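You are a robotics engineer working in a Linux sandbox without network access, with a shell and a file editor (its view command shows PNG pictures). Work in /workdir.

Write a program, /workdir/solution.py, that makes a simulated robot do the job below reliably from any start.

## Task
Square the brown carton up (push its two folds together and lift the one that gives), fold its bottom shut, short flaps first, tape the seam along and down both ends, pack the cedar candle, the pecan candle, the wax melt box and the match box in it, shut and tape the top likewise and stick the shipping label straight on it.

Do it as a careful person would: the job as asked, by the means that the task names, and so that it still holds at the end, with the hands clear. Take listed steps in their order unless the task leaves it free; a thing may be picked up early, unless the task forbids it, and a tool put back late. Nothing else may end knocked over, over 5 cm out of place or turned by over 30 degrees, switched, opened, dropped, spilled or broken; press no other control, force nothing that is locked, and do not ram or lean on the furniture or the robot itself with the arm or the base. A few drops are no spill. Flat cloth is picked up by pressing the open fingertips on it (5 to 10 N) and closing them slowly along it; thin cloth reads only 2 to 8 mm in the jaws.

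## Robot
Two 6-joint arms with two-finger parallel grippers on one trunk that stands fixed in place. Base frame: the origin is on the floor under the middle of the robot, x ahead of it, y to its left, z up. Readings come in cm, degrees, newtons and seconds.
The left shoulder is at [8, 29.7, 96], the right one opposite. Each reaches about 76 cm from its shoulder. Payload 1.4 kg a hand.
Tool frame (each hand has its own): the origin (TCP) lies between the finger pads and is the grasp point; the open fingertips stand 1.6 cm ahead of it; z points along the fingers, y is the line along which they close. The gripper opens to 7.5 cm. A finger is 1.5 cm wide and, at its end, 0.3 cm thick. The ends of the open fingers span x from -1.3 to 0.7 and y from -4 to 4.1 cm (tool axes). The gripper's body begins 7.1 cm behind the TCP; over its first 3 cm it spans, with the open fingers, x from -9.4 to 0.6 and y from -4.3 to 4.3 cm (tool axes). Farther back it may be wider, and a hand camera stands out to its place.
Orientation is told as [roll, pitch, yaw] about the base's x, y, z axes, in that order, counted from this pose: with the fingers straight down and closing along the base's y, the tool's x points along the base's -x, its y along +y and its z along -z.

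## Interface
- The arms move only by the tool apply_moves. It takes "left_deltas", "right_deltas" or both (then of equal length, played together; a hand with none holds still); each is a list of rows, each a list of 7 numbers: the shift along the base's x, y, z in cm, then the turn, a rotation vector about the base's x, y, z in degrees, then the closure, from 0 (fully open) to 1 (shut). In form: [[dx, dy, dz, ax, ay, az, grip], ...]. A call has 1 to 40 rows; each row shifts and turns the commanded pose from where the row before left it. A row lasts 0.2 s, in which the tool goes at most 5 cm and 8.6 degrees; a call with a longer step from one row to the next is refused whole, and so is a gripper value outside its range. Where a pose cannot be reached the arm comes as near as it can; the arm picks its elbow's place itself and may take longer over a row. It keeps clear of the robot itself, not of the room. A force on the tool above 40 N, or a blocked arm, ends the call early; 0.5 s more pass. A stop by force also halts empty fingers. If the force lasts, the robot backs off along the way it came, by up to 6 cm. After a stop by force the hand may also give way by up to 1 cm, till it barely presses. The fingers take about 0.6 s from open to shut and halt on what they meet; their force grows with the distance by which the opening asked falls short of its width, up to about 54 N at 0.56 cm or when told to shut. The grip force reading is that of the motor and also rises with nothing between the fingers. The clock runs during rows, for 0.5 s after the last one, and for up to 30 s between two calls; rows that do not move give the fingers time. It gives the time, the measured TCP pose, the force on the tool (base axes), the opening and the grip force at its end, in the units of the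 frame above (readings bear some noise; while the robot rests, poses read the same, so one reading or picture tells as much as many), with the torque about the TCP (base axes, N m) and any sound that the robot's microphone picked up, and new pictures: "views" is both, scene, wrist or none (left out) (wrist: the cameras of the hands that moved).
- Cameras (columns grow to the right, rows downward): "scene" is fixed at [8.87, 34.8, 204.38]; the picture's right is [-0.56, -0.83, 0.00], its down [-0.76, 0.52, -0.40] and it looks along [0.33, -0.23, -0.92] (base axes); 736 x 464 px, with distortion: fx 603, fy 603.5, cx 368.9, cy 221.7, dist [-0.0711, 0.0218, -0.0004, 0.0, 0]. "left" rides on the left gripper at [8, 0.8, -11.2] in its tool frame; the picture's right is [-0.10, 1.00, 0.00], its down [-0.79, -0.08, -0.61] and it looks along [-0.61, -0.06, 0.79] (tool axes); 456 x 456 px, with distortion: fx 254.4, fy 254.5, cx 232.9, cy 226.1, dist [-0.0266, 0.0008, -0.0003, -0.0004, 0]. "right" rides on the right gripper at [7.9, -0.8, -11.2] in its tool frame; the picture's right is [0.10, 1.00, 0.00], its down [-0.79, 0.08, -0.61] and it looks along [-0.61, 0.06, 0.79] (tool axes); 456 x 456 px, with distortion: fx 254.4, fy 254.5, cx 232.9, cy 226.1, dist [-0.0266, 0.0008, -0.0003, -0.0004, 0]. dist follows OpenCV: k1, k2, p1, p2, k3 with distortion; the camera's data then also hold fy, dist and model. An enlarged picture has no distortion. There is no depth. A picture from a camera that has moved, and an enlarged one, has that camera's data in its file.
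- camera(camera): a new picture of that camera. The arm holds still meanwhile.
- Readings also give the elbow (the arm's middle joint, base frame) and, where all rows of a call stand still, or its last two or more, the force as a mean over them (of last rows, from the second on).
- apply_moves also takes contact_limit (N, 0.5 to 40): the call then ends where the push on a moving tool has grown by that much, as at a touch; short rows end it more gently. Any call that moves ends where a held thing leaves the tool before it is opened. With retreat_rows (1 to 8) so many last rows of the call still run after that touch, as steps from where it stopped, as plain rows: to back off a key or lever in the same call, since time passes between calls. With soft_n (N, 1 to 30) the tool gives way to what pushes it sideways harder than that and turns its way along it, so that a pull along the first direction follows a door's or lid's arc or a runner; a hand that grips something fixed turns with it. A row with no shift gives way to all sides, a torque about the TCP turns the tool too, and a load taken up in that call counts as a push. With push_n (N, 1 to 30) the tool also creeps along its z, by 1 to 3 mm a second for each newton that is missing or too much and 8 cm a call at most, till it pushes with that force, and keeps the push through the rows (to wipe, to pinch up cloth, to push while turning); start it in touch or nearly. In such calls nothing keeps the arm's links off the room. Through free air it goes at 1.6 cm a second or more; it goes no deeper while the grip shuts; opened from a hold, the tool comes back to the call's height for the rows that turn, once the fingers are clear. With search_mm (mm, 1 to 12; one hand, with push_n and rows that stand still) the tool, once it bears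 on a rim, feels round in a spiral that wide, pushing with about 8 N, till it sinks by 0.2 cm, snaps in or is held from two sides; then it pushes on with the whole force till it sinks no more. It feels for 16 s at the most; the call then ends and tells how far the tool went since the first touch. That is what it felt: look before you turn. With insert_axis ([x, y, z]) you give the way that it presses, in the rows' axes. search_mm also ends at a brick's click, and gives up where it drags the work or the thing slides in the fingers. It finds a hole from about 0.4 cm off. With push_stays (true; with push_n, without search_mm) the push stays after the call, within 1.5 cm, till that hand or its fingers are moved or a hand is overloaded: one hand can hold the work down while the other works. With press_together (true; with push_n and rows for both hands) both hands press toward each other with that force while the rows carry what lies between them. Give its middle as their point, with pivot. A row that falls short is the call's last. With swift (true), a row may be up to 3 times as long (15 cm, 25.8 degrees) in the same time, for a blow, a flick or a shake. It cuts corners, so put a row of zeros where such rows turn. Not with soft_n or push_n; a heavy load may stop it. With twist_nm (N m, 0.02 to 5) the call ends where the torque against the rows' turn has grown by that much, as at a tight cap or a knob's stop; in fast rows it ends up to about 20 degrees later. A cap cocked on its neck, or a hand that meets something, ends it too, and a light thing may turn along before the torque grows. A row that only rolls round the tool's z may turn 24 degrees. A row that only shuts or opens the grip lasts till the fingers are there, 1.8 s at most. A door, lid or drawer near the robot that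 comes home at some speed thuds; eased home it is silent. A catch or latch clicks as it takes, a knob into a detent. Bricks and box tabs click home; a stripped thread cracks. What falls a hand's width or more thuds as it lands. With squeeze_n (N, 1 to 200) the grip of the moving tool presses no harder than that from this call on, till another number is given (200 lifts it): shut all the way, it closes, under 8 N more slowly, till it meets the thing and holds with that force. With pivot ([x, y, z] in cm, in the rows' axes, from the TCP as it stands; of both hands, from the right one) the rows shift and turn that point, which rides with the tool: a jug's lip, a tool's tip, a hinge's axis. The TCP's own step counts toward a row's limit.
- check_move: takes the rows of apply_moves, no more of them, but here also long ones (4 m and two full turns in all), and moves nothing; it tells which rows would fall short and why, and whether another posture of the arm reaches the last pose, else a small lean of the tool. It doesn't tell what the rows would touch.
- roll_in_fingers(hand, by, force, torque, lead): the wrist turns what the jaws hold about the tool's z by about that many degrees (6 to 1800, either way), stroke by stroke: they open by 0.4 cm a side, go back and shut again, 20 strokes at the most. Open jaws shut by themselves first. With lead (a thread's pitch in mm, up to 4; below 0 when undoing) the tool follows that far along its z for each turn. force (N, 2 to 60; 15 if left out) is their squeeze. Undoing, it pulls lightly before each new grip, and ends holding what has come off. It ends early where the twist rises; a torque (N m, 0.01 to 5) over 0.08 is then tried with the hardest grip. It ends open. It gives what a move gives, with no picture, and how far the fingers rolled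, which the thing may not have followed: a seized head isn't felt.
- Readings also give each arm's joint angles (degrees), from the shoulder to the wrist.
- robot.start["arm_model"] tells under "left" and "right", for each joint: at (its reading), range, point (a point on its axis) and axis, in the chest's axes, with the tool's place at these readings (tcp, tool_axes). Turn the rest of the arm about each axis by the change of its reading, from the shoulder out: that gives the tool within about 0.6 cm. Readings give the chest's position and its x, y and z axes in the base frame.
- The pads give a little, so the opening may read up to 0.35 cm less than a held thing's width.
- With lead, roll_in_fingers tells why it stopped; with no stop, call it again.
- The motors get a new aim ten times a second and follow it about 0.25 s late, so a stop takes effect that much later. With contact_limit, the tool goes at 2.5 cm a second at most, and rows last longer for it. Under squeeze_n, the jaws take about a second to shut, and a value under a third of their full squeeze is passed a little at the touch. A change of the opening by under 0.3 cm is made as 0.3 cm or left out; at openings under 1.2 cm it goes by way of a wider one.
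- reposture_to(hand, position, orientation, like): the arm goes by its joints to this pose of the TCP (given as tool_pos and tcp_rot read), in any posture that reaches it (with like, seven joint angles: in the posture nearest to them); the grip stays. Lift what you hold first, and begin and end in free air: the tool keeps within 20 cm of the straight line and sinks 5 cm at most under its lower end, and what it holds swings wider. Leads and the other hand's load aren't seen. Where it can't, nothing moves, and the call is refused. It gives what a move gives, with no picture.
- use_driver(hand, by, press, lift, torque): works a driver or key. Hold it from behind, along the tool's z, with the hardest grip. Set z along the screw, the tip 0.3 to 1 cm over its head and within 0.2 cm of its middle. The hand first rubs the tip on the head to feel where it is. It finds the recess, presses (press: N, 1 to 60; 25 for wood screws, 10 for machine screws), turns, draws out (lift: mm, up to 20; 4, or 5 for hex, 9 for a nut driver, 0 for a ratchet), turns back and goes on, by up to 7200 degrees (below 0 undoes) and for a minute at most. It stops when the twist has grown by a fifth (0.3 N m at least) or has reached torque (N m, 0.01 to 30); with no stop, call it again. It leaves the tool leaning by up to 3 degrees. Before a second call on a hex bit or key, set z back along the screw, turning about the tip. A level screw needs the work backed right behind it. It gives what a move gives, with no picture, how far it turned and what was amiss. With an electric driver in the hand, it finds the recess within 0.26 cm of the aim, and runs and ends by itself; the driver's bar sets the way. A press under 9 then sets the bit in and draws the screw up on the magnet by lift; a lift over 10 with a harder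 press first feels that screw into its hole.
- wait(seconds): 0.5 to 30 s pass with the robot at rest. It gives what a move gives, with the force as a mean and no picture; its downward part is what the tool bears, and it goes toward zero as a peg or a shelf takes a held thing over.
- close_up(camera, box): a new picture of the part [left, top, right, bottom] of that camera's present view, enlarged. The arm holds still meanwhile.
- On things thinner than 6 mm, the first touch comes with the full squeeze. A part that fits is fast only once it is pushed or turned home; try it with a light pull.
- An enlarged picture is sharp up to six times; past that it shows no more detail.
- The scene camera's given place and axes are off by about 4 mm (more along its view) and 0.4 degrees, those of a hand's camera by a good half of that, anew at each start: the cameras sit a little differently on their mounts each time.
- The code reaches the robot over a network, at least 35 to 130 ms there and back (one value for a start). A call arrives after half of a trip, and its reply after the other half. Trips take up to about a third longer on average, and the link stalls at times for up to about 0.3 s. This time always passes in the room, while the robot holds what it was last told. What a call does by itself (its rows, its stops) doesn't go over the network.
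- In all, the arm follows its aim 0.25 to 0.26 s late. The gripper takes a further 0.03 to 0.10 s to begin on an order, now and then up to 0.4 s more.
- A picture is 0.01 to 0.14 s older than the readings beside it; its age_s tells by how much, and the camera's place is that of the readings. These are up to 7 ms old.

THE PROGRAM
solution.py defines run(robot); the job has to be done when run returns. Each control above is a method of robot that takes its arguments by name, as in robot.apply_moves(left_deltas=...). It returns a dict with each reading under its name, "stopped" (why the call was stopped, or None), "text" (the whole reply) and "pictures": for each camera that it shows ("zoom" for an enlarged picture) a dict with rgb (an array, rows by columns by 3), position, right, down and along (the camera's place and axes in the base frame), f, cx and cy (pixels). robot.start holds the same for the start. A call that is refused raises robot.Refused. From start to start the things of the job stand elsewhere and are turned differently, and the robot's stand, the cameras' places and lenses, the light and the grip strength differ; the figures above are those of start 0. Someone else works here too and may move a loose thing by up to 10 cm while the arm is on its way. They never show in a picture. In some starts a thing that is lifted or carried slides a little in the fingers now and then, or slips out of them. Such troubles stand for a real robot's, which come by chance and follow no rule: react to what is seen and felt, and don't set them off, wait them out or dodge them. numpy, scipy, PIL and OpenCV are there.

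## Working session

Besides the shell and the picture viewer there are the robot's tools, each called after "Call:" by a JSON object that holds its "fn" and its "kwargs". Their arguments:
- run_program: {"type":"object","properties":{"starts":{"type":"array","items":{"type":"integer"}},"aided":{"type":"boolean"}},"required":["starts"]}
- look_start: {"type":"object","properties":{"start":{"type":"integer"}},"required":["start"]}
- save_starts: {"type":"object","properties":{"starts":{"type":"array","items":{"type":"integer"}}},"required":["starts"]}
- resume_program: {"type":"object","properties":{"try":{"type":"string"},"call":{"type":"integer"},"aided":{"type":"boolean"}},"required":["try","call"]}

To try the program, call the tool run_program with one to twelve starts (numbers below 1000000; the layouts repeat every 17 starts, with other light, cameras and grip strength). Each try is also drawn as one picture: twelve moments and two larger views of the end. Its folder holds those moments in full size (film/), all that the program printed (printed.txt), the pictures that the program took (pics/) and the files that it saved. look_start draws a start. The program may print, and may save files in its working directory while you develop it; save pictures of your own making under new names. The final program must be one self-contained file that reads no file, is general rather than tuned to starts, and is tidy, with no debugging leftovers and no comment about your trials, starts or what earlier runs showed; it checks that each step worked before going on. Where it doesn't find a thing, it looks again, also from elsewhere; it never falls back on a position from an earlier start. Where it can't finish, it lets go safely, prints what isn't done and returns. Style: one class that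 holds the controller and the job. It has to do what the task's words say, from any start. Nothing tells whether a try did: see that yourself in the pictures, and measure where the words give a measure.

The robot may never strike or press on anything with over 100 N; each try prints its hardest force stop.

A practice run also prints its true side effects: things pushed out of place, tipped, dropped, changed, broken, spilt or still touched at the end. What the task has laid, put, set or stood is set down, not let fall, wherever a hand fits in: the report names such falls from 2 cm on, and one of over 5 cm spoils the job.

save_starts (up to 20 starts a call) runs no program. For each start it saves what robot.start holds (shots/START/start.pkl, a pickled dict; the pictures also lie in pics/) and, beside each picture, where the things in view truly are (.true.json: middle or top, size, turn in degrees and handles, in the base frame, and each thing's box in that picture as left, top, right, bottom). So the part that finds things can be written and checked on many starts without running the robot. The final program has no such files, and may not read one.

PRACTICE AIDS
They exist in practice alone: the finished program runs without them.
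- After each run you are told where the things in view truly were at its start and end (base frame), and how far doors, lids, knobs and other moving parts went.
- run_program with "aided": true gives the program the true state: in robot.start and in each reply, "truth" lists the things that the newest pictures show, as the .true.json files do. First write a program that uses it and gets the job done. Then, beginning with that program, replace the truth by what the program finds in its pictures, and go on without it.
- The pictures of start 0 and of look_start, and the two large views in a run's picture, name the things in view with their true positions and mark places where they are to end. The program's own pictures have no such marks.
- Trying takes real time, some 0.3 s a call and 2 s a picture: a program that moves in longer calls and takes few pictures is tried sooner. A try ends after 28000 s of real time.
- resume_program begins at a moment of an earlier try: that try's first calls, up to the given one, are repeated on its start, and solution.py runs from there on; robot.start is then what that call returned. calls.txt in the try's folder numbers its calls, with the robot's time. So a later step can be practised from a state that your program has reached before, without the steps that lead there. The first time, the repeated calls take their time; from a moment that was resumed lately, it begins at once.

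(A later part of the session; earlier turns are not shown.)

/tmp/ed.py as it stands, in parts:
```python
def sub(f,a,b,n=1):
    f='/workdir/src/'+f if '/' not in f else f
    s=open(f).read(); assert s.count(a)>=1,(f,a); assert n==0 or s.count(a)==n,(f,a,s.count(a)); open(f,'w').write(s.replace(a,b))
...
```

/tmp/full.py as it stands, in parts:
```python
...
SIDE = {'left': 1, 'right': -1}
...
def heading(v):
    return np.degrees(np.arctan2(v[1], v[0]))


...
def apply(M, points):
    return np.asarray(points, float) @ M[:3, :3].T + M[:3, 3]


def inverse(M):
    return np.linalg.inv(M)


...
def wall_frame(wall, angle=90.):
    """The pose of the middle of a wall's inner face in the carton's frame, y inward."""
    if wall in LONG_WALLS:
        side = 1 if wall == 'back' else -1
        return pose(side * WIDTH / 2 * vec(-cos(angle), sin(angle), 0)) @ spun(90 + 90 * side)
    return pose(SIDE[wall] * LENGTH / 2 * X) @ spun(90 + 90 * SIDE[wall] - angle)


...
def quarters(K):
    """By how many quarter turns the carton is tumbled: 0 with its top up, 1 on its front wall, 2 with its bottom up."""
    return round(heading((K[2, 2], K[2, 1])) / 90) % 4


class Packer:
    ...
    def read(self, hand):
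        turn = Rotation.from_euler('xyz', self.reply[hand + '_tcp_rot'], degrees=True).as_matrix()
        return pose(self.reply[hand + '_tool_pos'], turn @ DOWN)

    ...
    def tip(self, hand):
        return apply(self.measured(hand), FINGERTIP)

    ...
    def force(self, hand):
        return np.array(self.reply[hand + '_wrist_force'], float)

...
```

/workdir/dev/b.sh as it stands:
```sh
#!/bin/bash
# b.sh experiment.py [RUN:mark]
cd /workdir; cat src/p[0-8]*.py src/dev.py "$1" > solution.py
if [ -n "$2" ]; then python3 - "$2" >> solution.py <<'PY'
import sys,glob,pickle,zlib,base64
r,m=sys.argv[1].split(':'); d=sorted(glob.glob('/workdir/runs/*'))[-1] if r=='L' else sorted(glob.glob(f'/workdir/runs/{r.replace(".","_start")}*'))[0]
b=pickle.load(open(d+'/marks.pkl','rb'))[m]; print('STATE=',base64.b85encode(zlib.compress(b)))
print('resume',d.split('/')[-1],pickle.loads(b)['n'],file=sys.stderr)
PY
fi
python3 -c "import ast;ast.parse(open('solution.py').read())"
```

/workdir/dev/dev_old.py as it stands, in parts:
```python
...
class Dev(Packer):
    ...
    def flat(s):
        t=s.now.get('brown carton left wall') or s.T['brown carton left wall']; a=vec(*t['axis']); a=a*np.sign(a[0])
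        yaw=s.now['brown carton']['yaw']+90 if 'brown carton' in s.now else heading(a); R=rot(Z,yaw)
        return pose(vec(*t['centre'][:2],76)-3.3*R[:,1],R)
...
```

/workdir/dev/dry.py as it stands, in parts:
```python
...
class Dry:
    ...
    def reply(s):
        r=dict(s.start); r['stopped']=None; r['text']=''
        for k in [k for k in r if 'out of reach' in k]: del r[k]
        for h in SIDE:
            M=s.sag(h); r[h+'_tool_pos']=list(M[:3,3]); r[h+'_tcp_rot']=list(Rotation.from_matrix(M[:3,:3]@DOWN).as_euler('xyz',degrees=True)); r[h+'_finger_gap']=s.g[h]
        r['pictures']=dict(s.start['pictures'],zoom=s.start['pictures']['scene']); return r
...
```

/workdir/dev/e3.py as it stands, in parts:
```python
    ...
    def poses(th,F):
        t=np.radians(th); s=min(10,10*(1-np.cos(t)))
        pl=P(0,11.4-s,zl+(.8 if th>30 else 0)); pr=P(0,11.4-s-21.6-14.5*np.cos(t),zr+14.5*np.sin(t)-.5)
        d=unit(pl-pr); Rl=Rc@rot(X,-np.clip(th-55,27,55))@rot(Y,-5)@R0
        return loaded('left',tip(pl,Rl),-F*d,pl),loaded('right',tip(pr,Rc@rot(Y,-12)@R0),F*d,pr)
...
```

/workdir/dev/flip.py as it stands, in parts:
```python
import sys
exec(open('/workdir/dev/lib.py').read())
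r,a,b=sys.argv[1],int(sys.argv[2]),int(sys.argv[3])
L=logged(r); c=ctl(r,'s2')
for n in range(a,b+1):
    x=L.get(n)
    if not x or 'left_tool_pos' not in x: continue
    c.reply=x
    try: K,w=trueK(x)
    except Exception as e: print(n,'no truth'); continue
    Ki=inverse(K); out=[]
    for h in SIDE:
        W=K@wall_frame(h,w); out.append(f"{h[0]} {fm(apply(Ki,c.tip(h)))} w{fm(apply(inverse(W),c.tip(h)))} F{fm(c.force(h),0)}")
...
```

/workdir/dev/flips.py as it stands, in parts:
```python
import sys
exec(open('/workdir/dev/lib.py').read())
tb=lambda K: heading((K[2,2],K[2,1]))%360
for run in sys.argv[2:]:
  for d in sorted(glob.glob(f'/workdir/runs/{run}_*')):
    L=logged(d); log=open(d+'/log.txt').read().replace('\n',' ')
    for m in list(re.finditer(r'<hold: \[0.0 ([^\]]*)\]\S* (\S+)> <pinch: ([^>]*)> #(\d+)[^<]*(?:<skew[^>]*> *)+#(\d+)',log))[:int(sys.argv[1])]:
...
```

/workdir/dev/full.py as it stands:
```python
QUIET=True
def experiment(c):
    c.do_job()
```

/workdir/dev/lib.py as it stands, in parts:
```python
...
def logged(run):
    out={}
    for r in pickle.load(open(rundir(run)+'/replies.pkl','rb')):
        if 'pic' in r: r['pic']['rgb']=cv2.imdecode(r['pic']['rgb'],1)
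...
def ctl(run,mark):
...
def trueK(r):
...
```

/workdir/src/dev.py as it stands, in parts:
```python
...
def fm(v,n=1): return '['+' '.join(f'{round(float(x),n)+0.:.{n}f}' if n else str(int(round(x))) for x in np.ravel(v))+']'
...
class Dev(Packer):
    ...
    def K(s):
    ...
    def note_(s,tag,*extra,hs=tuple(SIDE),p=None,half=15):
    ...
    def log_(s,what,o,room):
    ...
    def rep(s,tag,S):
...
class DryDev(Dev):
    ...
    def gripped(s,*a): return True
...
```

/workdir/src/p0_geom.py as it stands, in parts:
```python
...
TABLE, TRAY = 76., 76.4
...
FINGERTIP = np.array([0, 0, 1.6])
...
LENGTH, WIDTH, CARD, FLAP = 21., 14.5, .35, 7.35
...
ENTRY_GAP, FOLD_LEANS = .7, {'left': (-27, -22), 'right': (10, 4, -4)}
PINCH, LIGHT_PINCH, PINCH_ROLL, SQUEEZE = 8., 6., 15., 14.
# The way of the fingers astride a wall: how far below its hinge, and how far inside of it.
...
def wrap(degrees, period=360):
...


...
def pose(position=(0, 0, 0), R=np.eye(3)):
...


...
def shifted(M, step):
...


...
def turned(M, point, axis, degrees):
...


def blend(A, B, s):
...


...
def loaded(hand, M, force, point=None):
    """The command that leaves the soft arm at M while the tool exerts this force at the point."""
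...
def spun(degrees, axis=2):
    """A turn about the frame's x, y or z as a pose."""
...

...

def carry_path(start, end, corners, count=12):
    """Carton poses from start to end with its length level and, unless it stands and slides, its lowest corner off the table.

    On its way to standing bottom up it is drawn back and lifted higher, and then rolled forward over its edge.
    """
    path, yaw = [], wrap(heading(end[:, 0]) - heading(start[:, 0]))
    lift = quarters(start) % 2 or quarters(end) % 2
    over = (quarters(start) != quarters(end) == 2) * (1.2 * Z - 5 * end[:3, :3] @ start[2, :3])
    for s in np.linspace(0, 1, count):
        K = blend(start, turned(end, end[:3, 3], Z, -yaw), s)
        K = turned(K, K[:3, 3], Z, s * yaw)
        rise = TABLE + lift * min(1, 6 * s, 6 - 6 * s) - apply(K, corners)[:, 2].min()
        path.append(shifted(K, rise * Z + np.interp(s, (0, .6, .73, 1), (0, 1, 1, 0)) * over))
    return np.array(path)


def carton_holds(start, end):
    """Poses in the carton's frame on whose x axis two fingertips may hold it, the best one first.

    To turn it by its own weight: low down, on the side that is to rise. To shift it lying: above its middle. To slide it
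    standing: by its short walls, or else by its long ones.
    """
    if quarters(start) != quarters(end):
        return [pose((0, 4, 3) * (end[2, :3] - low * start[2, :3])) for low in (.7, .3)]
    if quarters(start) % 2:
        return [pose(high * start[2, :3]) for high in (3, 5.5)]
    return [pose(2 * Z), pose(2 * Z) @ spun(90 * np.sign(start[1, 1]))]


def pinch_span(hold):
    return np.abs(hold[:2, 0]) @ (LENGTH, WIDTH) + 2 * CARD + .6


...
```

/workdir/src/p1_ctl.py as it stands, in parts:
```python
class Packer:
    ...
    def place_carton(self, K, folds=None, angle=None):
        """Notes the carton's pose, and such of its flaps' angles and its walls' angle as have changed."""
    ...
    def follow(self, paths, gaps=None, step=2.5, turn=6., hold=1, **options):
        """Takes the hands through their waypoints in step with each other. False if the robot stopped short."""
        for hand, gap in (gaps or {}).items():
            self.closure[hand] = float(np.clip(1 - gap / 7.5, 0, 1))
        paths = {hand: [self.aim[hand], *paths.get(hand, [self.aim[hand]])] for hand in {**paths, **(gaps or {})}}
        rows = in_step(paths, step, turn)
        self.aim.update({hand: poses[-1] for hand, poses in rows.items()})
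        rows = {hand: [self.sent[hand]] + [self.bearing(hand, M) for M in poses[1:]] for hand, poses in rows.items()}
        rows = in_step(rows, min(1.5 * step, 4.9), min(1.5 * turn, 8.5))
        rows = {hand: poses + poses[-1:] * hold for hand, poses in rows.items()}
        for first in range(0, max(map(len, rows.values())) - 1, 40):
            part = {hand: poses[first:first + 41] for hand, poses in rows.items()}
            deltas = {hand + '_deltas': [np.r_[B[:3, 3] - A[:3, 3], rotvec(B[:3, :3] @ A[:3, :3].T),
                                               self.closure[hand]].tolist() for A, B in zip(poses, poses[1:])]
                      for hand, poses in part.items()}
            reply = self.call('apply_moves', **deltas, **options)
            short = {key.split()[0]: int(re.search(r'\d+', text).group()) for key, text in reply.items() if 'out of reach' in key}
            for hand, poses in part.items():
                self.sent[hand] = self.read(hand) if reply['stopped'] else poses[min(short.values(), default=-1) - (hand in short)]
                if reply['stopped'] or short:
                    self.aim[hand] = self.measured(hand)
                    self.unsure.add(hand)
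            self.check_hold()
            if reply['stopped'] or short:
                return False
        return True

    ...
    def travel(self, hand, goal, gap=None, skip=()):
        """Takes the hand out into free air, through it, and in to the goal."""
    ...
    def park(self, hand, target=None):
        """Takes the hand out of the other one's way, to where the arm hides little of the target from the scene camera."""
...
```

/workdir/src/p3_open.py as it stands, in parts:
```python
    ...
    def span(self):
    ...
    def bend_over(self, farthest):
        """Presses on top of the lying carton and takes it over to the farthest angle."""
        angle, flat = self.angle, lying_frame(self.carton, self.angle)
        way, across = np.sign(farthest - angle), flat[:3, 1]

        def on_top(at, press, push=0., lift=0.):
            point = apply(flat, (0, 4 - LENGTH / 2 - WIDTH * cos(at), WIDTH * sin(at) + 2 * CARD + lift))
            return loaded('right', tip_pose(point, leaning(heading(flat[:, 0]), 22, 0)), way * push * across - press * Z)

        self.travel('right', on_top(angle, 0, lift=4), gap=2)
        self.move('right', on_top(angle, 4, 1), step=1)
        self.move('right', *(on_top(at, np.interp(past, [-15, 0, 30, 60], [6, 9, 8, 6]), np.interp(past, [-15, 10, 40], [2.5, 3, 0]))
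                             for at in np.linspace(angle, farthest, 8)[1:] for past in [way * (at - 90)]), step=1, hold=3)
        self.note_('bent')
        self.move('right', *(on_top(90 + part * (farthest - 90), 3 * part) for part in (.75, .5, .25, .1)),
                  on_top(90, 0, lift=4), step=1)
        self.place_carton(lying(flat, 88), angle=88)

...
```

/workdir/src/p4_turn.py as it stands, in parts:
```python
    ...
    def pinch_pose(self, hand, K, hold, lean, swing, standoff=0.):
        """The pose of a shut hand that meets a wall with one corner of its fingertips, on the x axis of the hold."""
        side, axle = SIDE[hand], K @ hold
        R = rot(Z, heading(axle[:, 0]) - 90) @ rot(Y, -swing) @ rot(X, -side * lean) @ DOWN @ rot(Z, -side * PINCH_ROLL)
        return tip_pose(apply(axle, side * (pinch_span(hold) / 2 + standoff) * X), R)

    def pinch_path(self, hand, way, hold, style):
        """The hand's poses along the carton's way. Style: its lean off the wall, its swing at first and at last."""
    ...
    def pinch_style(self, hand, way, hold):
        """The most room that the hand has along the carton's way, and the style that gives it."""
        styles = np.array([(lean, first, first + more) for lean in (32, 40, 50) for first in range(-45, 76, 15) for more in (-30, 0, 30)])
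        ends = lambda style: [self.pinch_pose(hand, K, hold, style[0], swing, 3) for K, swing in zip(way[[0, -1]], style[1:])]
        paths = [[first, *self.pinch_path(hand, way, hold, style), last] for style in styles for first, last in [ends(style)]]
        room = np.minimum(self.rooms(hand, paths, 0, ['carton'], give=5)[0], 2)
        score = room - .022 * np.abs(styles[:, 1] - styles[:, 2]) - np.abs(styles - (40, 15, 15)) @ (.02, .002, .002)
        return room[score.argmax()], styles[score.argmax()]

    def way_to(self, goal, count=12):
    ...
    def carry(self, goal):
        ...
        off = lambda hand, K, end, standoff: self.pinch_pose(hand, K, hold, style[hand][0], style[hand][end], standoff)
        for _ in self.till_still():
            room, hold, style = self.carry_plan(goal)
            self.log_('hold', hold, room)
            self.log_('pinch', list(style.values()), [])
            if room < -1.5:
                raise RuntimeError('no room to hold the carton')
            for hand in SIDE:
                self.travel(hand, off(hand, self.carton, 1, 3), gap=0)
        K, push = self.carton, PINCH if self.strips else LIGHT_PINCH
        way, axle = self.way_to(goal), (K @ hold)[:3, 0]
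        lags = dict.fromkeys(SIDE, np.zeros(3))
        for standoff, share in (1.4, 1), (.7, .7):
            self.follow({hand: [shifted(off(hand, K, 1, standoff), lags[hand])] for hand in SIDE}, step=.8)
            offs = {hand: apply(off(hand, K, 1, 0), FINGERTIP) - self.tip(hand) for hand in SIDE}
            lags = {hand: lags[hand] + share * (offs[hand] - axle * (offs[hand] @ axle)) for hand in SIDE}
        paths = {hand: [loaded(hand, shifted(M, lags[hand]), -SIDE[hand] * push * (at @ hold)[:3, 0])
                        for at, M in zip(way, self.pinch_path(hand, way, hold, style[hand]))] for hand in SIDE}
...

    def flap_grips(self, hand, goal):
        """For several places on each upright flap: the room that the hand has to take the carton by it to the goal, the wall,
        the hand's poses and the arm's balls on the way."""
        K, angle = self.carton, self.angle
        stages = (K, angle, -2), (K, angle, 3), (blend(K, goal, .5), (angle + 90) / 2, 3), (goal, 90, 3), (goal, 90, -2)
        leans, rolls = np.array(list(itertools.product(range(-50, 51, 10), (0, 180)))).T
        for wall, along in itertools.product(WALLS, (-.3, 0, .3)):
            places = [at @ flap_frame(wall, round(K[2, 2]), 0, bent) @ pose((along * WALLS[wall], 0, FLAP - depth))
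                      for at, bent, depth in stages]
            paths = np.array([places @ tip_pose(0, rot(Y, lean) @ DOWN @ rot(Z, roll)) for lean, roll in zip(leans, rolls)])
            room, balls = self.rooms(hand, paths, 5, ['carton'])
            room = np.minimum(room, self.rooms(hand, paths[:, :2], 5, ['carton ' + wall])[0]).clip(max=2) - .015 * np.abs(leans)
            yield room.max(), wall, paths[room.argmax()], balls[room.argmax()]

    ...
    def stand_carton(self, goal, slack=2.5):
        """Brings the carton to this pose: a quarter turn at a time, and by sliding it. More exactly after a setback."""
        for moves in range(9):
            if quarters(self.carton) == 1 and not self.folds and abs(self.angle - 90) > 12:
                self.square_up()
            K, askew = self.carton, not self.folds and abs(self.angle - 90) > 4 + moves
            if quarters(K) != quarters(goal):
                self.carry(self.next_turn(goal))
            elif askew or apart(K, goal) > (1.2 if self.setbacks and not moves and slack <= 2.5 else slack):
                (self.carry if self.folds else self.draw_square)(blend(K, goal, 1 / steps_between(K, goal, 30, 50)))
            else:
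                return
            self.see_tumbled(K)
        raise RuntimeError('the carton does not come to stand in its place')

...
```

```bash
cd /workdir && cat > dev/shear.py <<'EOF'
import sys
exec(open('/workdir/dev/lib.py').read())
tb=lambda K: heading((K[2,2],K[2,1]))%360
for run in sys.argv[1:]:
  for d in sorted(glob.glob(f'/workdir/runs/{run}_*')):
    try:
        L=logged(d); log=open(d+'/log.txt').read().replace('\n',' '); c=ctl(f"{run}.{d.split('start')[1]}",'s2')
    except Exception as e: print(d,e); continue
    end=log.find('<fold')
    for m in re.finditer(r'<pinch: ([^>]*)>[^<]*(?:<(?!pinch|skew)[^>]*>[^<]*)*<skew([^>]*)>',log[:end if end>0 else None]):
        nums=re.findall(r'#(\d+)',m.group(0)); 
        if not nums: continue
        a=int(nums[-1])
        try:
            ws=[trueK(L[n])[1] for n in range(a+2,a+10)]; ts=[tb(trueK(L[n])[0]) for n in range(a+2,a+10)]
            sk=[];F=[]
            for n in (a+3,a+4,a+5):
                c.reply=L[n]; K,w=trueK(L[n])
                y={h:apply(inverse(K@wall_frame(h,w)),c.tip(h)) for h in SIDE}
                sk.append(y['left'][0]+y['right'][0]); F.append((c.force('left')-c.force('right'))@K[:3,0]/2)
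        except Exception as e: continue
        print(d[-12:-9],d[-3:],a,m.group(1).strip(),'skew',fm(np.array(sk)),'F',fm(np.array(F),0),'w',fm(np.array(ws),0),f't{ts[0]:.0f}>{ts[4]:.0f}>{ts[-1]:.0f}')
EOF
python3 dev/shear.py 080 081 082 083 084 2>&1 | cut -c1-170
```

```text
081 120 100 [40 60 60 40 15 15] skew [-0.9 0.2 -0.7] F [1 7 1] w [88 88 88 87 87 87 87 87] t90>90>188
081 121 136 [32 30 60 40 30 30] skew [-1.3 0.3 -1.9] F [1 5 1] w [74 72 72 71 71 71 71 53] t90>90>90
081 121 164 [32 60 60 40 0 0] skew [-0.1 -0.2 0.5] F [4 4 3] w [74 74 75 76 58 55 65 65] t90>180>180
081 121 178 [32 60 60 40 15 15] skew [1.2 1.8 0.8] F [1 5 0] w [76 76 75 75 72 72 61 64] t180>180>180
081 121 193 [32 60 60 40 15 15] skew [-0.1 0.8 5.5] F [1 5 2] w [77 77 77 59 64 64 64 64] t180>180>180
081 121 213 [40 30 30 40 30 30] skew [7.1 8.6 8.0] F [2 3 -2] w [58 64 60 64 64 64 64 64] t180>180>180
081 121 224 [40 15 15 32 60 60] skew [3.0 6.2 5.2] F [4 5 4] w [56 64 58 64 54 65 60 64] t180>180>180
081 126 76 [32 30 60 32 15 15] skew [-0.8 0.2 -1.1] F [1 6 1] w [81 81 80 80 80 80 80 80] t90>90>149
081 126 92 [32 75 75 40 15 15] skew [-0.3 -0.3 -0.3] F [7 5 6] w [88 88 88 88 88 88 88 88] t180>180>180
081 127 80 [32 15 45 32 15 15] skew [0.3 0.2 0.1] F [5 4 4] w [90 90 90 89 88 88 87 87] t90>180>180
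081 128 104 [32 15 45 32 15 15] skew [-0.1 0.1 0.0] F [1 6 5] w [90 88 88 88 88 88 88 88] t90>141>180
081 129 78 [32 60 60 32 75 75] skew [-0.1 0.6 -0.8] F [1 5 1] w [84 83 78 78 78 77 78 78] t90>90>90
081 132 105 [32 60 60 32 30 30] skew [0.0 -0.3 -0.6] F [5 3 5] w [91 91 91 91 91 91 91 91] t90>180>180
081 133 79 [32 15 45 40 15 15] skew [-1.1 0.0 0.2] F [1 5 5] w [87 86 86 86 86 86 84 84] t90>141>180
081 134 77 [32 60 60 32 15 15] skew [0.0 -0.7 -0.9] F [6 5 4] w [85 87 90 97 117 125 96 96] t90>178>180
081 134 90 [40 15 15 40 30 30] skew [-20.2 -16.7 -19.3] F [-1 -1 -1] w [100 96 94 93 92 90 90 90] t180>180>180
083 105 73 [32 60 60 32 45 45] skew [0.4 0.2 0.0] F [6 6 7] w [88 85 85 85 90 90 89 89] t90>184>180
083 121 79 [32 60 60 40 30 30] skew [0.3 0.3 0.4] F [6 7 6] w [88 81 75 75 64 64 64 65] t90>180>180
083 127 76 [32 15 45 40 15 15] skew [0.2 0.5 0.4] F [8 8 7] w [91 89 87 87 86 78 78 78] t90>189>180
083 128 77 [32 15 45 40 15 15] skew [0.3 0.2 0.0] F [7 7 7] w [90 90 90 90 90 90 90 89] t90>185>180
083 129 94 [32 60 60 32 60 60] skew [0.1 0.1 0.1] F [9 7 8] w [88 86 82 76 76 72 71 64] t90>185>180
083 131 93 [32 60 60 32 15 15] skew [0.2 0.1 -0.2] F [7 7 6] w [88 88 88 88 88 93 94 88] t90>155>180
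083 135 72 [32 60 60 40 15 15] skew [0.4 0.2 -0.1] F [7 6 6] w [88 87 87 90 92 103 104 85] t90>155>90
083 136 76 [32 30 60 40 30 30] skew [0.9 8.5 8.8] F [6 0 0] w [88 70 46 56 76 76 76 76] t90>90>90
083 136 106 [32 60 60 32 -15 -15] skew [-0.2 0.0 -0.1] F [7 7 6] w [91 91 96 97 97 97 97 94] t90>183>180
084 120 70 [40 15 15 40 15 15] skew [0.0 0.1 0.1] F [5 6 6] w [88 87 89 87 87 87 87 86] t90>91>90
084 120 85 [40 30 30 32 0 0] skew [-0.2 -0.1 -0.1] F [5 5 5] w [86 85 85 85 84 78 78 77] t90>195>180
084 121 88 [40 15 15 40 45 45] skew [0.2 7.4 0.1] F [4 1 -1] w [88 74 57 74 74 74 74 74] t90>90>90
084 121 111 [40 45 45 40 15 15] skew [-0.3 6.4 -0.4] F [5 1 0] w [73 73 55 75 75 75 75 75] t90>90>90
084 121 134 [40 60 60 40 0 0] skew [-0.6 6.3 -0.6] F [5 1 0] w [75 73 55 76 76 76 76 76] t90>90>90
084 121 165 [32 60 60 40 -15 -15] skew [-0.1 -0.2 -0.5] F [5 5 4] w [92 92 92 92 90 86 85 85] t90>204>270
084 121 189 [32 60 60 40 15 15] skew [-0.1 0.1 0.2] F [5 5 5] w [85 84 84 84 80 82 82 80] t270>17>90
084 121 213 [40 75 75 40 15 15] skew [-0.1 -0.1 -0.1] F [5 7 7] w [80 82 82 82 82 82 82 82] t90>93>90
084 121 227 [32 45 45 40 30 30] skew [-0.6 -0.6 -0.5] F [5 5 5] w [82 82 82 82 82 72 72 72] t90>193>180
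084 127 77 [40 15 15 40 15 15] skew [-0.1 -1.0 -1.0] F [2 1 2] w [90 91 92 93 94 101 101 90] t90>90>90
084 127 92 [40 15 15 32 0 0] skew [0.3 0.6 0.4] F [1 1 1] w [90 90 87 87 87 86 86 85] t90>200>270
084 127 116 [40 15 15 40 15 15] skew [0.0 1.5 0.8] F [1 1 0] w [85 81 81 81 81 81 81 81] t270>270>270
084 127 140 [32 15 15 40 15 15] skew [-0.2 2.0 1.2] F [1 0 0] w [81 82 81 81 81 81 81 77] t270>270>270
084 127 169 [40 0 0 40 15 15] skew [-0.4 0.6 0.6] F [0 0 0] w [91 82 83 83 83 83 83 77] t270>270>272
084 127 194 [40 0 0 40 15 15] skew [-0.5 0.5 0.6] F [0 1 1] w [70 74 79 80 80 80 80 72] t270>270>272
084 127 239 [40 15 15 32 15 15] skew [-0.6 1.3 3.0] F [1 2 0] w [90 84 82 78 70 62 62 74] t270>305>270
084 127 269 [40 60 60 32 0 0] skew [-0.2 -0.3 -0.2] F [5 7 6] w [91 84 83 83 83 83 83 83] t270>276>270
084 127 284 [40 30 30 32 0 0] skew [0.4 5.9 1.9] F [2 0 0] w [83 82 65 77 77 77 77 77] t270>270>270
084 127 315 [40 30 30 32 0 0] skew [0.2 4.5 0.9] F [0 1 0] w [91 85 73 78 78 78 78 78] t270>270>270
084 127 339 [40 30 30 40 -15 -15] skew [-0.3 2.8 0.1] F [1 0 -1] w [78 78 76 79 79 79 79 79] t270>270>270
084 127 364 [32 15 15 32 -15 -15] skew [0.0 2.5 -0.1] F [2 1 0] w [79 82 77 78 78 78 78 78] t270>270>270
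084 127 395 [40 30 60 32 -15 -15] skew [0.1 7.1 1.9] F [3 0 0] w [91 85 61 77 77 77 77 77] t270>270>270
084 127 424 [32 45 45 32 -15 -15] skew [0.3 7.6 1.3] F [4 0 -1] w [91 81 62 78 78 78 78 78] t270>270>270
084 127 453 [32 45 45 32 -15 -15] skew [0.4 7.2 1.2] F [3 0 -1] w [91 81 62 77 77 77 77 77] t270>270>270
084 127 483 [32 45 45 32 -15 -15] skew [0.3 8.0 1.7] F [3 0 0] w [91 81 60 77 77 77 77 77] t270>270>270
084 127 513 [40 45 45 40 -15 -15] skew [0.5 6.3 1.0] F [2 0 -2] w [91 82 66 77 77 77 77 77] t270>270>270
084 127 542 [32 30 30 32 0 0] skew [0.5 6.7 1.9] F [3 0 -1] w [91 82 66 78 78 78 78 78] t270>270>270
084 127 573 [40 30 30 32 0 0] skew [0.4 2.4 0.8] F [0 1 -1] w [91 85 79 78 78 78 78 78] t270>270>270
084 127 603 [32 45 45 32 -15 -15] skew [0.3 7.1 1.4] F [2 0 -1] w [91 80 62 76 76 76 76 76] t270>270>270
084 127 633 [32 30 30 40 -15 -15] skew [0.3 6.3 1.0] F [2 -1 0] w [91 85 66 77 77 77 77 77] t270>270>270
084 127 662 [40 30 30 40 -15 -15] skew [-0.2 2.9 0.4] F [0 1 -1] w [91 86 75 79 79 79 79 79] t270>270>270
084 127 686 [40 30 30 32 -15 -15] skew [0.0 1.7 0.5] F [1 0 0] w [79 78 76 80 80 80 80 80] t270>270>270
084 127 711 [40 30 30 32 -15 -15] skew [-0.1 3.3 0.3] F [1 0 0] w [80 79 75 79 79 79 79 79] t270>270>270
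084 127 736 [32 15 15 40 -15 -15] skew [-0.1 1.2 0.5] F [1 0 -1] w [79 80 79 80 80 80 80 80] t270>270>270
084 127 761 [40 15 15 40 -15 -15] skew [-0.2 0.2 0.0] F [1 0 0] w [80 78 79 80 80 80 80 80] t270>270>270
084 127 785 [40 0 30 40 -15 -15] skew [-0.5 0.1 0.6] F [1 0 0] w [80 79 80 80 80 80 80 80] t270>270>270
084 127 813 [40 0 30 40 -15 -15] skew [-0.9 -0.1 0.3] F [1 0 0] w [80 79 80 80 80 80 80 80] t270>270>270
084 127 837 [40 0 30 40 -15 -15] skew [-0.6 0.2 0.5] F [0 0 0] w [80 79 80 80 80 80 80 73] t270>270>272
084 129 84 [40 15 15 32 75 75] skew [0.1 7.5 6.4] F [5 0 0] w [88 78 53 55 58 57 56 77] t90>109>95
084 130 83 [40 15 15 40 15 15] skew [0.1 0.1 0.2] F [6 5 5] w [88 88 88 87 87 88 88 88] t90>94>90
084 130 98 [40 30 30 32 0 0] skew [0.0 0.1 0.2] F [5 5 5] w [88 87 87 87 86 83 83 82] t90>195>180
084 131 87 [40 15 15 40 15 15] skew [0.1 0.1 0.1] F [5 5 5] w [91 89 87 86 86 86 86 86] t90>94>90
084 131 102 [40 30 30 32 15 15] skew [-0.2 -0.2 -0.1] F [5 4 4] w [86 85 85 85 85 85 84 86] t90>198>180
084 133 88 [40 15 15 40 15 15] skew [0.0 -0.9 -1.0] F [3 3 3] w [90 91 92 92 92 95 95 90] t90>92>90
084 133 102 [40 30 30 32 0 0] skew [0.1 0.0 0.0] F [2 2 2] w [90 90 90 90 89 86 86 86] t90>209>270
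084 133 125 [40 30 30 32 0 0] skew [0.2 6.6 1.5] F [2 0 0] w [86 82 65 77 77 77 77 77] t270>270>270
084 133 154 [40 15 15 32 0 0] skew [-0.1 0.7 1.9] F [2 2 1] w [91 85 83 78 74 68 68 68] t270>8>360
084 135 74 [40 30 30 40 30 30] skew [-0.1 -0.2 -0.3] F [4 4 4] w [88 84 84 84 83 69 69 69] t90>196>180
084 140 82 [40 15 15 32 30 30] skew [-0.1 -0.1 -0.1] F [5 5 5] w [88 86 86 86 83 73 73 73] t90>200>270
084 140 115 [40 -15 -15 32 15 15] skew [0.1 0.1 -0.2] F [6 5 6] w [90 90 90 90 90 94 94 89] t270>16>358
```

```bash
cd /workdir && python3 dev/flip.py 084.127 116 122; python3 dev/flip.py 084.129 85 91
```

```text
117 w85 K[41.8 -2.3 83.6] yaw89 tilt0 tumble-90 low0.0 | l [15.0 4.5 3.6] w[4.1 -4.9 3.6] F[-1 0 1] | r [-13.0 2.7 3.1] w[-2.9 -2.2 3.1] F[-1 0 0]
118 w85 K[41.8 -2.3 83.6] yaw89 tilt0 tumble-90 low0.0 | l [14.3 3.8 3.9] w[3.5 -4.1 3.9] F[-1 0 -2] | r [-12.2 2.7 3.1] w[-2.8 -1.5 3.1] F[0 0 0]
119 w81 K[41.9 -1.0 83.5] yaw88 tilt-0 tumble-90 low0.0 | l [10.7 2.0 4.0] w[2.0 -0.5 4.0] F[-1 0 -2] | r [-11.4 1.9 3.1] w[-2.0 -0.6 3.1] F[0 -1 0]
120 w81 K[39.5 -1.2 84.0] yaw88 tilt3 tumble-90 low0.0 | l [11.7 -4.1 3.9] w[-4.3 -0.6 3.9] F[0 1 -2] | r [-10.2 -5.7 4.4] w[5.7 -0.6 4.4] F[1 0 0]
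121 w81 K[38.9 -1.6 83.5] yaw89 tilt-0 tumble-90 low-0.0 | l [12.5 -9.9 4.8] w[-10.1 -0.4 4.8] F[1 -1 -1] | r [-9.0 -10.7 7.1] w[10.8 -0.2 7.1] F[2 0 0]
122 w81 K[38.9 -1.6 83.5] yaw89 tilt-0 tumble-90 low-0.0 | l [11.7 -11.6 2.2] w[-11.7 0.6 2.2] F[-2 1 0] | r [-9.4 -11.6 7.0] w[11.6 -0.7 7.0] F[-2 0 0]
85 w88 K[48.3 -9.8 83.6] yaw92 tilt0 tumble90 low-0.0 | l [13.1 -2.6 -3.3] w[-2.7 -2.5 -3.3] F[-3 1 1] | r [-12.4 -2.6 -2.8] w[2.6 -2.0 -2.8] F[0 0 -1]
86 w88 K[48.3 -9.8 83.6] yaw92 tilt0 tumble90 low-0.0 | l [12.3 -2.8 -2.7] w[-2.8 -1.7 -2.7] F[-2 1 1] | r [-11.7 -2.8 -2.7] w[2.8 -1.3 -2.7] F[0 -1 2]
87 w78 K[48.4 -10.5 83.5] yaw92 tilt-0 tumble90 low0.0 | l [11.7 -2.3 -2.7] w[-2.5 -0.6 -2.7] F[-1 5 0] | r [-9.8 -2.6 -2.6] w[2.7 0.1 -2.6] F[0 -5 1]
88 w53 K[45.1 -6.9 87.2] yaw84 tilt-22 tumble90 low0.1 | l [8.4 4.4 -3.5] w[4.8 -1.0 -3.5] F[2 0 -1] | r [-8.9 -2.2 -2.6] w[2.7 0.0 -2.6] F[1 -1 -1]
89 w55 K[43.8 -3.2 88.8] yaw79 tilt-23 tumble98 low-0.1 | l [6.9 6.0 -5.3] w[7.0 -0.5 -5.3] F[-2 0 0] | r [-10.8 0.5 -3.6] w[-0.6 0.0 -3.6] F[2 -1 -1]
90 w58 K[45.2 -0.8 89.2] yaw77 tilt-14 tumble109 low-0.1 | l [6.8 5.8 -5.6] w[6.9 0.0 -5.6] F[-3 2 0] | r [-11.1 1.0 -4.7] w[-1.2 0.0 -4.7] F[-3 -2 0]
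91 w57 K[50.2 -0.7 87.5] yaw71 tilt-14 tumble100 low-0.1 | l [6.7 5.6 -5.6] w[6.7 0.1 -5.6] F[-4 0 0] | r [-11.1 1.0 -4.8] w[-1.2 0.0 -4.8] F[-2 -2 0]
```

```bash
cd /workdir && python3 - <<'EOF'
exec(open('/workdir/dev/lib.py').read())
for r in ('084.127','084.133'):
    L=logged(r); c=ctl(r,'s2')
    for n in sorted(L):
        x=L[n]
        if x.get('stopped') and n<100:
            print(r,n,x['stopped'][:300])
            for m in range(n-2,n+4):
                y=L.get(m)
                if y and 'left_tool_pos' in y:
                    try: K,w=trueK(y)
                    except: K,w=np.eye(4),0
                    print('  ',m,y['left_tool_pos'],y['right_tool_pos'],y['right_tcp_rot'],y['right_wrist_force'],fm(np.array(y['right_joint angles']),0),f'w{w:.0f}',fm(K[:3,3]))
EOF
sed -n 60,80p runs/084_start127/calls.txt | cut -c1-160; grep -ah -o '<hold: [^>]*>' /tmp/d[0-9]*.txt | awk '{print $2,$3,$4}' | sort | uniq -c
```

```text
084.127 65 stopped in row 19 (right hand): the force on the tool passed its limit at 40 N (the readings are from after the stop); the commanded pose is now the measured one
   63 [37.04, 3.78, 84.78] [37.95, -18.9, 96.35] [0.7, -21.9, -1.3] [-2.6, -0.8, -0.4] [20 4 0 104 51 97 20] w79 [38.3 -11.0 83.5]
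   64 [37.04, 3.78, 84.78] [37.52, -18.9, 92.57] [0.2, -20.1, -1.1] [-0.6, 0.6, 7.3] [20 6 0 110 45 97 20] w79 [38.3 -11.0 83.5]
   65 [36.68, 6.53, 83.08] [37.73, -9.1, 88.93] [-8.2, -21.5, 1.3] [0.1, 0.6, 1.0] [38 22 0 98 47 109 36] w135 [38.8 -8.5 81.5]
   66 [36.73, 6.51, 83.1] [37.74, -15.67, 95.8] [0.9, -20.1, -1.9] [-0.3, 0.4, -1.1] [25 8 0 100 53 98 26] w86 [39.0 -13.6 83.6]
   68 [36.73, 6.51, 83.1] [37.82, -15.91, 95.94] [0.2, -20.5, -1.4] [0.6, 0.4, -1.7] [25 8 0 100 53 99 25] w86 [39.0 -13.6 83.6]
084.133 76 stopped in row 19 (right hand): the force on the tool passed its limit at 40 N (the readings are from after the stop); the commanded pose is now the measured one
   74 [42.89, 5.39, 83.72] [41.65, -18.41, 96.52] [0.5, -22.2, 2.9] [-0.6, -0.7, -0.8] [19 12 0 95 52 95 15] w80 [41.5 -10.7 83.5]
   75 [42.89, 5.38, 83.72] [41.0, -18.26, 92.65] [0.5, -20.1, 3.2] [0.7, -0.1, 5.9] [19 13 0 102 45 95 15] w80 [41.5 -10.7 83.5]
   76 [42.84, 7.76, 82.57] [40.27, -8.63, 88.87] [-5.2, -20.5, 4.0] [-0.5, -1.8, 0.8] [35 26 0 94 46 105 30] w135 [41.4 -8.0 81.5]
   77 [42.84, 7.77, 82.57] [41.25, -15.48, 95.88] [0.4, -20.3, 2.5] [-0.1, -0.3, -0.9] [23 15 0 92 54 97 19] w87 [41.8 -13.4 83.6]
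   79 [42.84, 7.77, 82.57] [41.36, -15.74, 96.04] [0.2, -20.4, 2.4] [0.1, -0.3, -0.7] [23 15 0 92 54 97 19] w87 [41.8 -13.4 83.6]
60 108.0 s apply_moves
61 109.7 s apply_moves
62 109.8 s close_up
63 111.8 s apply_moves
64 113.8 s apply_moves
65 118.0 s apply_moves
66 122.1 s apply_moves
67 122.2 s close_up
68 123.6 s reposture_to
69 124.7 s apply_moves
70 126.7 s apply_moves
71 131.3 s apply_moves
72 136.2 s apply_moves
73 136.3 s close_up
74 140.8 s apply_moves
75 143.4 s apply_moves
76 144.4 s apply_moves
77 144.5 s close_up
78 146.2 s apply_moves
79 147.5 s apply_moves
80 149.7 s apply_moves
      4 [0.0 -1.2 -3.0]0
     13 [0.0 -2.8 -3.0]0
      4 [0.0 3.0 0.0]0
```

```bash
cd /workdir && cp -r src bak/src_084 && python3 - <<'EOF'
exec(open('dev/ed.py').read())
rep('p0_geom.py','carry_path','''def carry_path(start, end, corners, count=12):
    """Carton poses from start to end with its length level and, unless it stands and slides, its lowest corner off the table."""
    path, yaw = [], wrap(heading(end[:, 0]) - heading(start[:, 0]))
    lift = 1.2 * (quarters(start) % 2 or quarters(end) % 2)
    for s in np.linspace(0, 1, count):
        K = blend(start, turned(end, end[:3, 3], Z, -yaw), s)
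        K = turned(K, K[:3, 3], Z, s * yaw)
        path.append(shifted(K, (TABLE + lift * min(1, 6 * s, 6 - 6 * s) - apply(K, corners)[:, 2].min()) * Z))
    return np.array(path)
''')
rep('p0_geom.py','carton_holds','''def carton_holds(start, end):
    """Poses in the carton's frame on whose x axis two fingertips may hold it, the best one first.

    To turn it by its own weight: low down, on the side that is to rise. To shift it lying: above its middle. To slide it
    standing: by its short walls, or else by its long ones. The axis is a little askew, against the walls' urge to fold flat.
    """
    if quarters(start) != quarters(end):
        return [pose((0, 4, 3) * (end[2, :3] - low * start[2, :3])) @ spun(-PINCH_SKEW) for low in (.7, .4)]
    if quarters(start) % 2:
        return [pose(high * start[2, :3]) @ spun(-PINCH_SKEW) for high in (3, 5.5)]
    return [pose(2 * Z), pose(2 * Z) @ spun(90 * np.sign(start[1, 1]))]
''')
rep('p0_geom.py','pinch_span','''def pinch_span(hold):
    return (LENGTH if hold[0, 0] > .5 else WIDTH) + 2 * CARD
''')
sub('p0_geom.py','PINCH, LIGHT_PINCH, PINCH_ROLL, SQUEEZE = 8., 6., 15., 14.','PINCH, PINCH_ROLL, PINCH_SKEW, SQUEEZE = 6.5, 15., 1.2, 14.')
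sub('p4_turn.py',"(pinch_span(hold) / 2 + standoff) * X), R)\n","(pinch_span(hold) / 2 + standoff) * X), R) @ pose(-.5 * X)\n")
s=open('src/p4_turn.py').read()
a=s.index("        K, push = self.carton, PINCH if"); b=s.index("    def flap_grips")
s=s[:a]+'''        K, end = self.carton, 1
        way, axle = self.way_to(goal), (K @ hold)[:3, 0]
        lags = dict.fromkeys(SIDE, np.zeros(3))
        for standoff, share in (1.7, 1), (1, .7):
            self.follow({hand: [shifted(off(hand, K, 1, standoff), lags[hand])] for hand in SIDE}, step=.8)
            offs = {hand: apply(off(hand, K, 1, standoff), FINGERTIP) - self.tip(hand) for hand in SIDE}
            lags = {hand: lags[hand] + share * (offs[hand] - (share < 1) * axle * (offs[hand] @ axle)) for hand in SIDE}
        paths = {hand: [loaded(hand, shifted(M, lags[hand]), -SIDE[hand] * PINCH * (at @ hold)[:3, 0])
                        for at, M in zip(way, self.pinch_path(hand, way, hold, style[hand]))] for hand in SIDE}
        self.follow({hand: [shifted(off(hand, K, 1, -.2), lags[hand]), paths[hand][0]] for hand in SIDE}, step=.8, hold=2)
        self.log_('skew', [], 10 * (self.tip('left') - self.tip('right')) @ (K @ hold)[:3, 1])
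        self.note_('held', self.span())
        if (self.gripped(pinch_span(hold), 1.4) and self.follow({hand: path[1:4] for hand, path in paths.items()}, step=1, turn=3)
                and self.gripped(pinch_span(hold), 2)):
            for part in (slice(4, 7), slice(7, 10), slice(10, 12)):
                self.follow({hand: path[part] for hand, path in paths.items()}, step=1, turn=3, hold=1)
                self.note_(part.stop)
            self.follow({hand: [shifted(path[-1], -.4 * Z)] for hand, path in paths.items()}, step=.5, hold=2)
            self.note_('down')
            K, end = goal, 2
        self.follow({hand: [off(hand, K, end, 3.8)] for hand in SIDE}, step=.8)
        self.place_carton(K)

'''+s[b:]
s=s.replace("self.travel(hand, off(hand, self.carton, 1, 3), gap=0)","self.travel(hand, off(hand, self.carton, 1, 3.3), gap=0)")
s=s.replace("style[0], swing, 3) for K","style[0], swing, 3.3) for K")
s=s.replace("not self.folds and abs(self.angle - 90) > 12:","not self.folds and abs(self.angle - 90) > 7:")
open('src/p4_turn.py','w').write(s)
sub('p1_ctl.py','''            for hand, poses in part.items():
                self.sent[hand] = self.read(hand) if reply['stopped'] else poses[min(short.values(), default=-1) - (hand in short)]
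''','''            for hand in SIDE if reply['stopped'] else part:
                self.sent[hand] = self.read(hand) if reply['stopped'] else part[hand][min(short.values(), default=-1) - (hand in short)]
''')
sub('p3_open.py',"        self.travel('right', on_top(angle, 0, lift=4), gap=2)\n","        self.park('left', flat[:3, 3])\n        self.travel('right', on_top(angle, 0, lift=4), gap=2)\n")
EOF
grep -n "def gripped" -B1 -A3 src/dev.py; cat dev/dall.sh dev/dsum.sh; grep -h -o "stopped[^#]*" runs/08[0-3]*/log.txt | sed 's/row [0-9]*/row N/' | cut -c1-150 | sort | uniq -c | sort -rn | head -12
```

```text
144-    def tape_lies(s,*a): super().tape_lies(*a); return True
145:    def gripped(s,*a): return True
146-    def holds(s,*a): return True
147-    def crease(s,f): super().crease(f); s.place_carton(s.carton,{f:92})
148-    def bend_over(s,f): super().bend_over(f); s.place_carton(shifted(turned(s.carton,s.carton[:3,3],Z,6),(1.6,-4.5,0)),angle=90)
#!/bin/bash
cp /workdir/solution.py /tmp/full.py
export OMP_NUM_THREADS=1 OPENBLAS_NUM_THREADS=1 SOL=/tmp/full.py
echo ${@:-$(seq 0 16)} | tr ' ' '\n' | xargs -P2 -I{} sh -c 'python3 /workdir/dev/dry.py {} -v > /tmp/d{}.txt 2>&1'
for i in ${@:-$(seq 0 16)}; do echo "$i $(cat /tmp/d$i.txt | tr '\n' ' ' | grep -a -o '<\(stances\|reach the\|open the\|hold\|draw\|work\)[^>]*>\|Could not[^.]*\|Error.*\|real [0-9]*' | tr '\n' ' ' | sed -e 's/ the carton//g;s/ the folds//g;s/ 76.0//g;s/ 88.4//g;s/stances/st/g;s/ square: \[\]//g' | cut -c1-420)"; done
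```

```bash
cd /workdir && python3 - <<'EOF'
exec(open('/workdir/dev/lib.py').read())
for d in sorted(glob.glob('/workdir/runs/0[78]*_*')):
    try: L=logged(d)
    except Exception as e: continue
    ks=[n for n in sorted(L) if 'left_tool_pos' in L[n]]
    for p,n in zip(ks,ks[1:]):
        x=L[n]
        if x.get('stopped'):
            print(d[-12:],n,re.sub(r'stopped in|\(the readings[^)]*\)','',x['stopped'])[:75],'...',x['stopped'][-28:],[ (round(np.linalg.norm(np.subtract(x[h+'_tool_pos'],L[p][h+'_tool_pos'])),1), round(L[p][h+'_wrist_force'][2]),round(x[h+'_wrist_force'][2])) for h in SIDE])
EOF
dev/b.sh dev/full.py; (time dev/dall.sh) 2>&1 | grep real; dev/dsum.sh | cut -c1-260
```

```text
s/072_start1 48  row 6 (left hand): the force on the tool passed its limit at 40 N ; the co ... pose is now the measured one [(np.float64(3.1), 1, 0), (np.float64(3.6), 1, -1)]
s/072_start1 68  row 8 (left hand): the force on the tool passed its limit at 56 N ; the co ... pose is now the measured one [(np.float64(2.7), 2, 2), (np.float64(5.0), 1, -2)]
/072_start11 48  row 6 (left hand): the force on the tool passed its limit at 40 N ; the co ... pose is now the measured one [(np.float64(3.3), 1, 0), (np.float64(3.4), 1, 1)]
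s/072_start4 50  row 30 (right hand): the arm was blocked (hand on something outside); the  ... pose is now the measured one [(np.float64(0.3), 6, 0), (np.float64(3.0), 3, 0)]
s/072_start4 70  row 27 (right hand): the force on the tool passed its limit at 40 N ; the  ... pose is now the measured one [(np.float64(0.8), 7, 0), (np.float64(3.5), 10, 1)]
s/077_start1 78  row 8 (left hand): the force on the tool passed its limit at 44 N ; the co ... pose is now the measured one [(np.float64(0.2), 3, 2), (np.float64(1.8), 6, -1)]
080_start105 492  row 8 (left hand): the held thing left the tool; the commanded pose is now ... pose is now the measured one [(np.float64(6.9), 1, 0), (np.float64(0.0), -1, -1)]
080_start107 117  row 5 (left hand): the held thing left the tool; the commanded pose is now ... pose is now the measured one [(np.float64(1.1), 2, 4), (np.float64(0.0), -1, 0)]
080_start108 197  row 9 (left hand): the held thing left the tool; the commanded pose is now ... pose is now the measured one [(np.float64(8.0), 2, 0), (np.float64(0.0), -1, -2)]
080_start112 342  row 8 (left hand): the held thing left the tool; the commanded pose is now ... pose is now the measured one [(np.float64(7.2), 2, 0), (np.float64(0.0), -1, 0)]
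081_start129 124  row 3 (left hand): the held thing left the tool; the commanded pose is now ... pose is now the measured one [(np.float64(7.2), 0, 0), (np.float64(0.0), 1, 0)]
082_start133 250  row 9 (right hand): the force on the tool passed its limit at 41 N ; the c ... pose is now the measured one [(np.float64(2.7), 1, -1), (np.float64(0.8), 27, 3)]
083_start105 455  row 6 (left hand): the held thing left the tool; the commanded pose is now ... pose is now the measured one [(np.float64(8.1), -3, 1), (np.float64(0.0), -2, 0)]
083_start140 60  row 13 (left hand): the force on the tool passed its limit at 40 N ; the c ... pose is now the measured one [(np.float64(0.2), 3, 0), (np.float64(3.1), 1, 1)]
084_start127 65  row 19 (right hand): the force on the tool passed its limit at 40 N ; the  ... pose is now the measured one [(np.float64(3.3), -1, -1), (np.float64(10.5), 7, 1)]
084_start133 76  row 19 (right hand): the force on the tool passed its limit at 40 N ; the  ... pose is now the measured one [(np.float64(2.6), -1, 0), (np.float64(10.4), 6, 1)]
Still running in the background as job /tmp/bash_jobs.1000/0e4c8c7d864d (pid 7784).
```

```bash
tail -18 /tmp/bash_jobs.1000/0e4c8c7d864d/stdout | sed -e 's/<st:[^>]*>//g;s/<open:[^>]*>//g;s/<reach[^>]*>//g;s/0\.0 //g' | cut -c1-200; grep -ac "Could not" /tmp/d[0-9].txt /tmp/d1[0-6].txt | tr '\n' ' '; nproc
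```

```text
real	12m47.591s
0   <work on: [43.0 -1.0]36 2.8> <hold: [-2.8 -3.0]-1 1.3> <draw 1.0> <work on: [43.0 -1.0]36 2.8> <hold: [4] 4.0> <hold: [4] 4.0> <hold: [8] 2.4> <hold: [8] 2.4> <work on: [45.0 -4.0 81.3]36 2.4> <ho
1   <work on: [39.0 -4.0]36 2.1> <hold: [3.0 0.0]-1 2.0> <hold: [-2.8 -3.0]-1 1.7> <draw 1.5> <work on: [39.0 -4.0]36 2.1> <hold: [4] 4.0> <hold: [4] 4.0> <hold: [14] 2.4> <hold: [14] 2.4> <work on: [
2    <work on: [47.0 -1.0 88.5]46 2.2> <hold: [-2.8 -3.0]-1 2.0> <draw 1.3> <work on: [47.0 -1.0 88.5]46 2.2> <hold: [4] 4.0> <hold: [4] 4.0> <hold: [50] 1.0> <hold: [50] 1.0> <wor
3   <work on: [47.0 -1.0 88.5]46 2.2> <hold: [-2.8 -3.0]-1 2.0> <draw 1.3> <work on: [47.0 -1.0 88.5]46 2.2> <hold: [4] 4.0> <hold: [4] 4.0> <hold: [50] 1.0> <hold: [50] 1.0> <work on: [45.0 -1.0 81.3
4   <work on: [43.0 -1.0]36 2.8> <hold: [-2.8 -3.0]-1 0.8> <draw 1.0> <work on: [43.0 -1.0]36 2.8> <hold: [4] 4.0> <hold: [4] 4.0> <hold: [8] 2.4> <hold: [8] 2.4> <work on: [45.0 -1.0 81.3]36 2.5> <ho
5   <work on: [47.0 -1.0 88.5]46 2.2> <hold: [-2.8 -3.0]-1 2.0> <draw 1.3> <work on: [47.0 -1.0 88.5]46 2.2> <hold: [4] 4.0> <hold: [4] 4.0> <hold: [50] 1.0> <hold: [50] 1.0> <work on: [45.0 -1.0 81.3
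6   <work on: [43.0 -1.0]36 2.8> <hold: [-2.8 -3.0]-1 1.1> <draw 1.0> <work on: [43.0 -1.0]36 2.8> <hold: [4] 4.0> <hold: [4] 4.0> <hold: [8] 2.4> <hold: [8] 2.4> <work on: [45.0 -1.0 81.3]36 1.2> <ho
7   <work on: [43.0 -1.0]36 2.8> <hold: [-2.8 -3.0]-1 1.7> <draw 1.0> <work on: [43.0 -1.0]36 2.8> <hold: [4] 4.0> <hold: [4] 4.0> <hold: [8] 2.4> <hold: [8] 2.4> <work on: [45.0 -1.0 81.3]36 1.2> <ho
8    <work on: [39.0 -4.0]36 2.1> <hold: [-1.6 -3.0]-1 0.4> <draw 1.4> <work on: [39.0 -4.0]36 2.1> <hold: [4] 4.0> <hold: [4] 4.0> <hold: [14] 2.4> <hold: [14] 2.4> <work on: [43.0
9   <work on: [39.0 -4.0]36 2.1> <hold: [-1.6 -3.0]-1 0.5> <draw 1.4> <work on: [39.0 -4.0]36 2.1> <hold: [4] 4.0> <hold: [4] 4.0> <hold: [14] 2.4> <hold: [14] 2.4> <work on: [43.0 -1.0 81.3]41 -0.3> 
10    <work on: [43.0 -1.0]36 2.8> <hold: [-2.8 -3.0]-1 1.0> <draw 1.0> <work on: [43.0 -1.0]36 2.8> <hold: [4] 4.0> <hold: [4] 4.0> <hold: [8] 2.4> <hold: [8] 2.4> <work on: [45.0 -
11    <work on: [43.0 -1.0]36 2.8> <hold: [3.0 0.0]-1 2.0> <hold: [-2.8 -3.0]-1 2.0> <draw 1.4> <work on: [43.0 -1.0]36 2.8> <hold: [4] 4.0> <hold: [4] 4.0> <hold: [8] 2.4> <hol
12    <work on: [43.0 -1.0]36 2.8> <hold: [-1.6 -3.0]-1 1.0> <draw 1.0> <work on: [43.0 -1.0]36 2.8> <hold: [4] 4.0> <hold: [4] 4.0> <hold: [8] 2.4> <hold: [8] 2.4> <work on: [45.0
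13   <work on: [43.0 -1.0]36 2.8> <hold: [3.0 0.0]-1 2.0> <hold: [-2.8 -3.0]-1 1.5> <draw 1.4> <work on: [43.0 -1.0]36 2.8> <hold: [4] 4.0> <hold: [4] 4.0> <hold: [8] 2.4> <hold: [8] 2.4> <work on: [4
14    <work on: [39.0 -4.0]36 2.1> <hold: [3.0 0.0]-1 2.0> <hold: [-2.8 -3.0]-1 1.3> <draw 1.5> <work on: [39.0 -4.0]36 2.1> <hold: [4] 4.0> <hold: [4] 4.0> <hold: [14] 2.4> <hol
15   <work on: [43.0 -1.0]36 2.8> <hold: [-1.6 -3.0]-1 0.9> <draw 1.6> <draw 1.4> <work on: [43.0 -1.0]36 2.8> <hold: [4] 4.0> <hold: [4] 4.0> <hold: [8] 2.4> <hold: [8] 2.4> <work on: [45.0 -1.0 81.3
16   <work on: [43.0 -1.0]36 2.8> <hold: [-2.8 -3.0]-1 1.9> <draw 1.0> <work on: [43.0 -1.0]36 2.8> <hold: [4] 4.0> <hold: [4] 4.0> <hold: [8] 2.4> <hold: [8] 2.4> <work on: [45.0 -1.0 81.3]36 2.5> <h
/tmp/d0.txt:0 /tmp/d1.txt:0 /tmp/d2.txt:0 /tmp/d3.txt:0 /tmp/d4.txt:0 /tmp/d5.txt:0 /tmp/d6.txt:0 /tmp/d7.txt:0 /tmp/d8.txt:0 /tmp/d9.txt:0 /tmp/d10.txt:0 /tmp/d11.txt:0 /tmp/d12.txt:0 /tmp/d13.txt:0 /tmp/d14.txt:0 /tmp/d15.txt:0 /tmp/d16.txt:0 2
```

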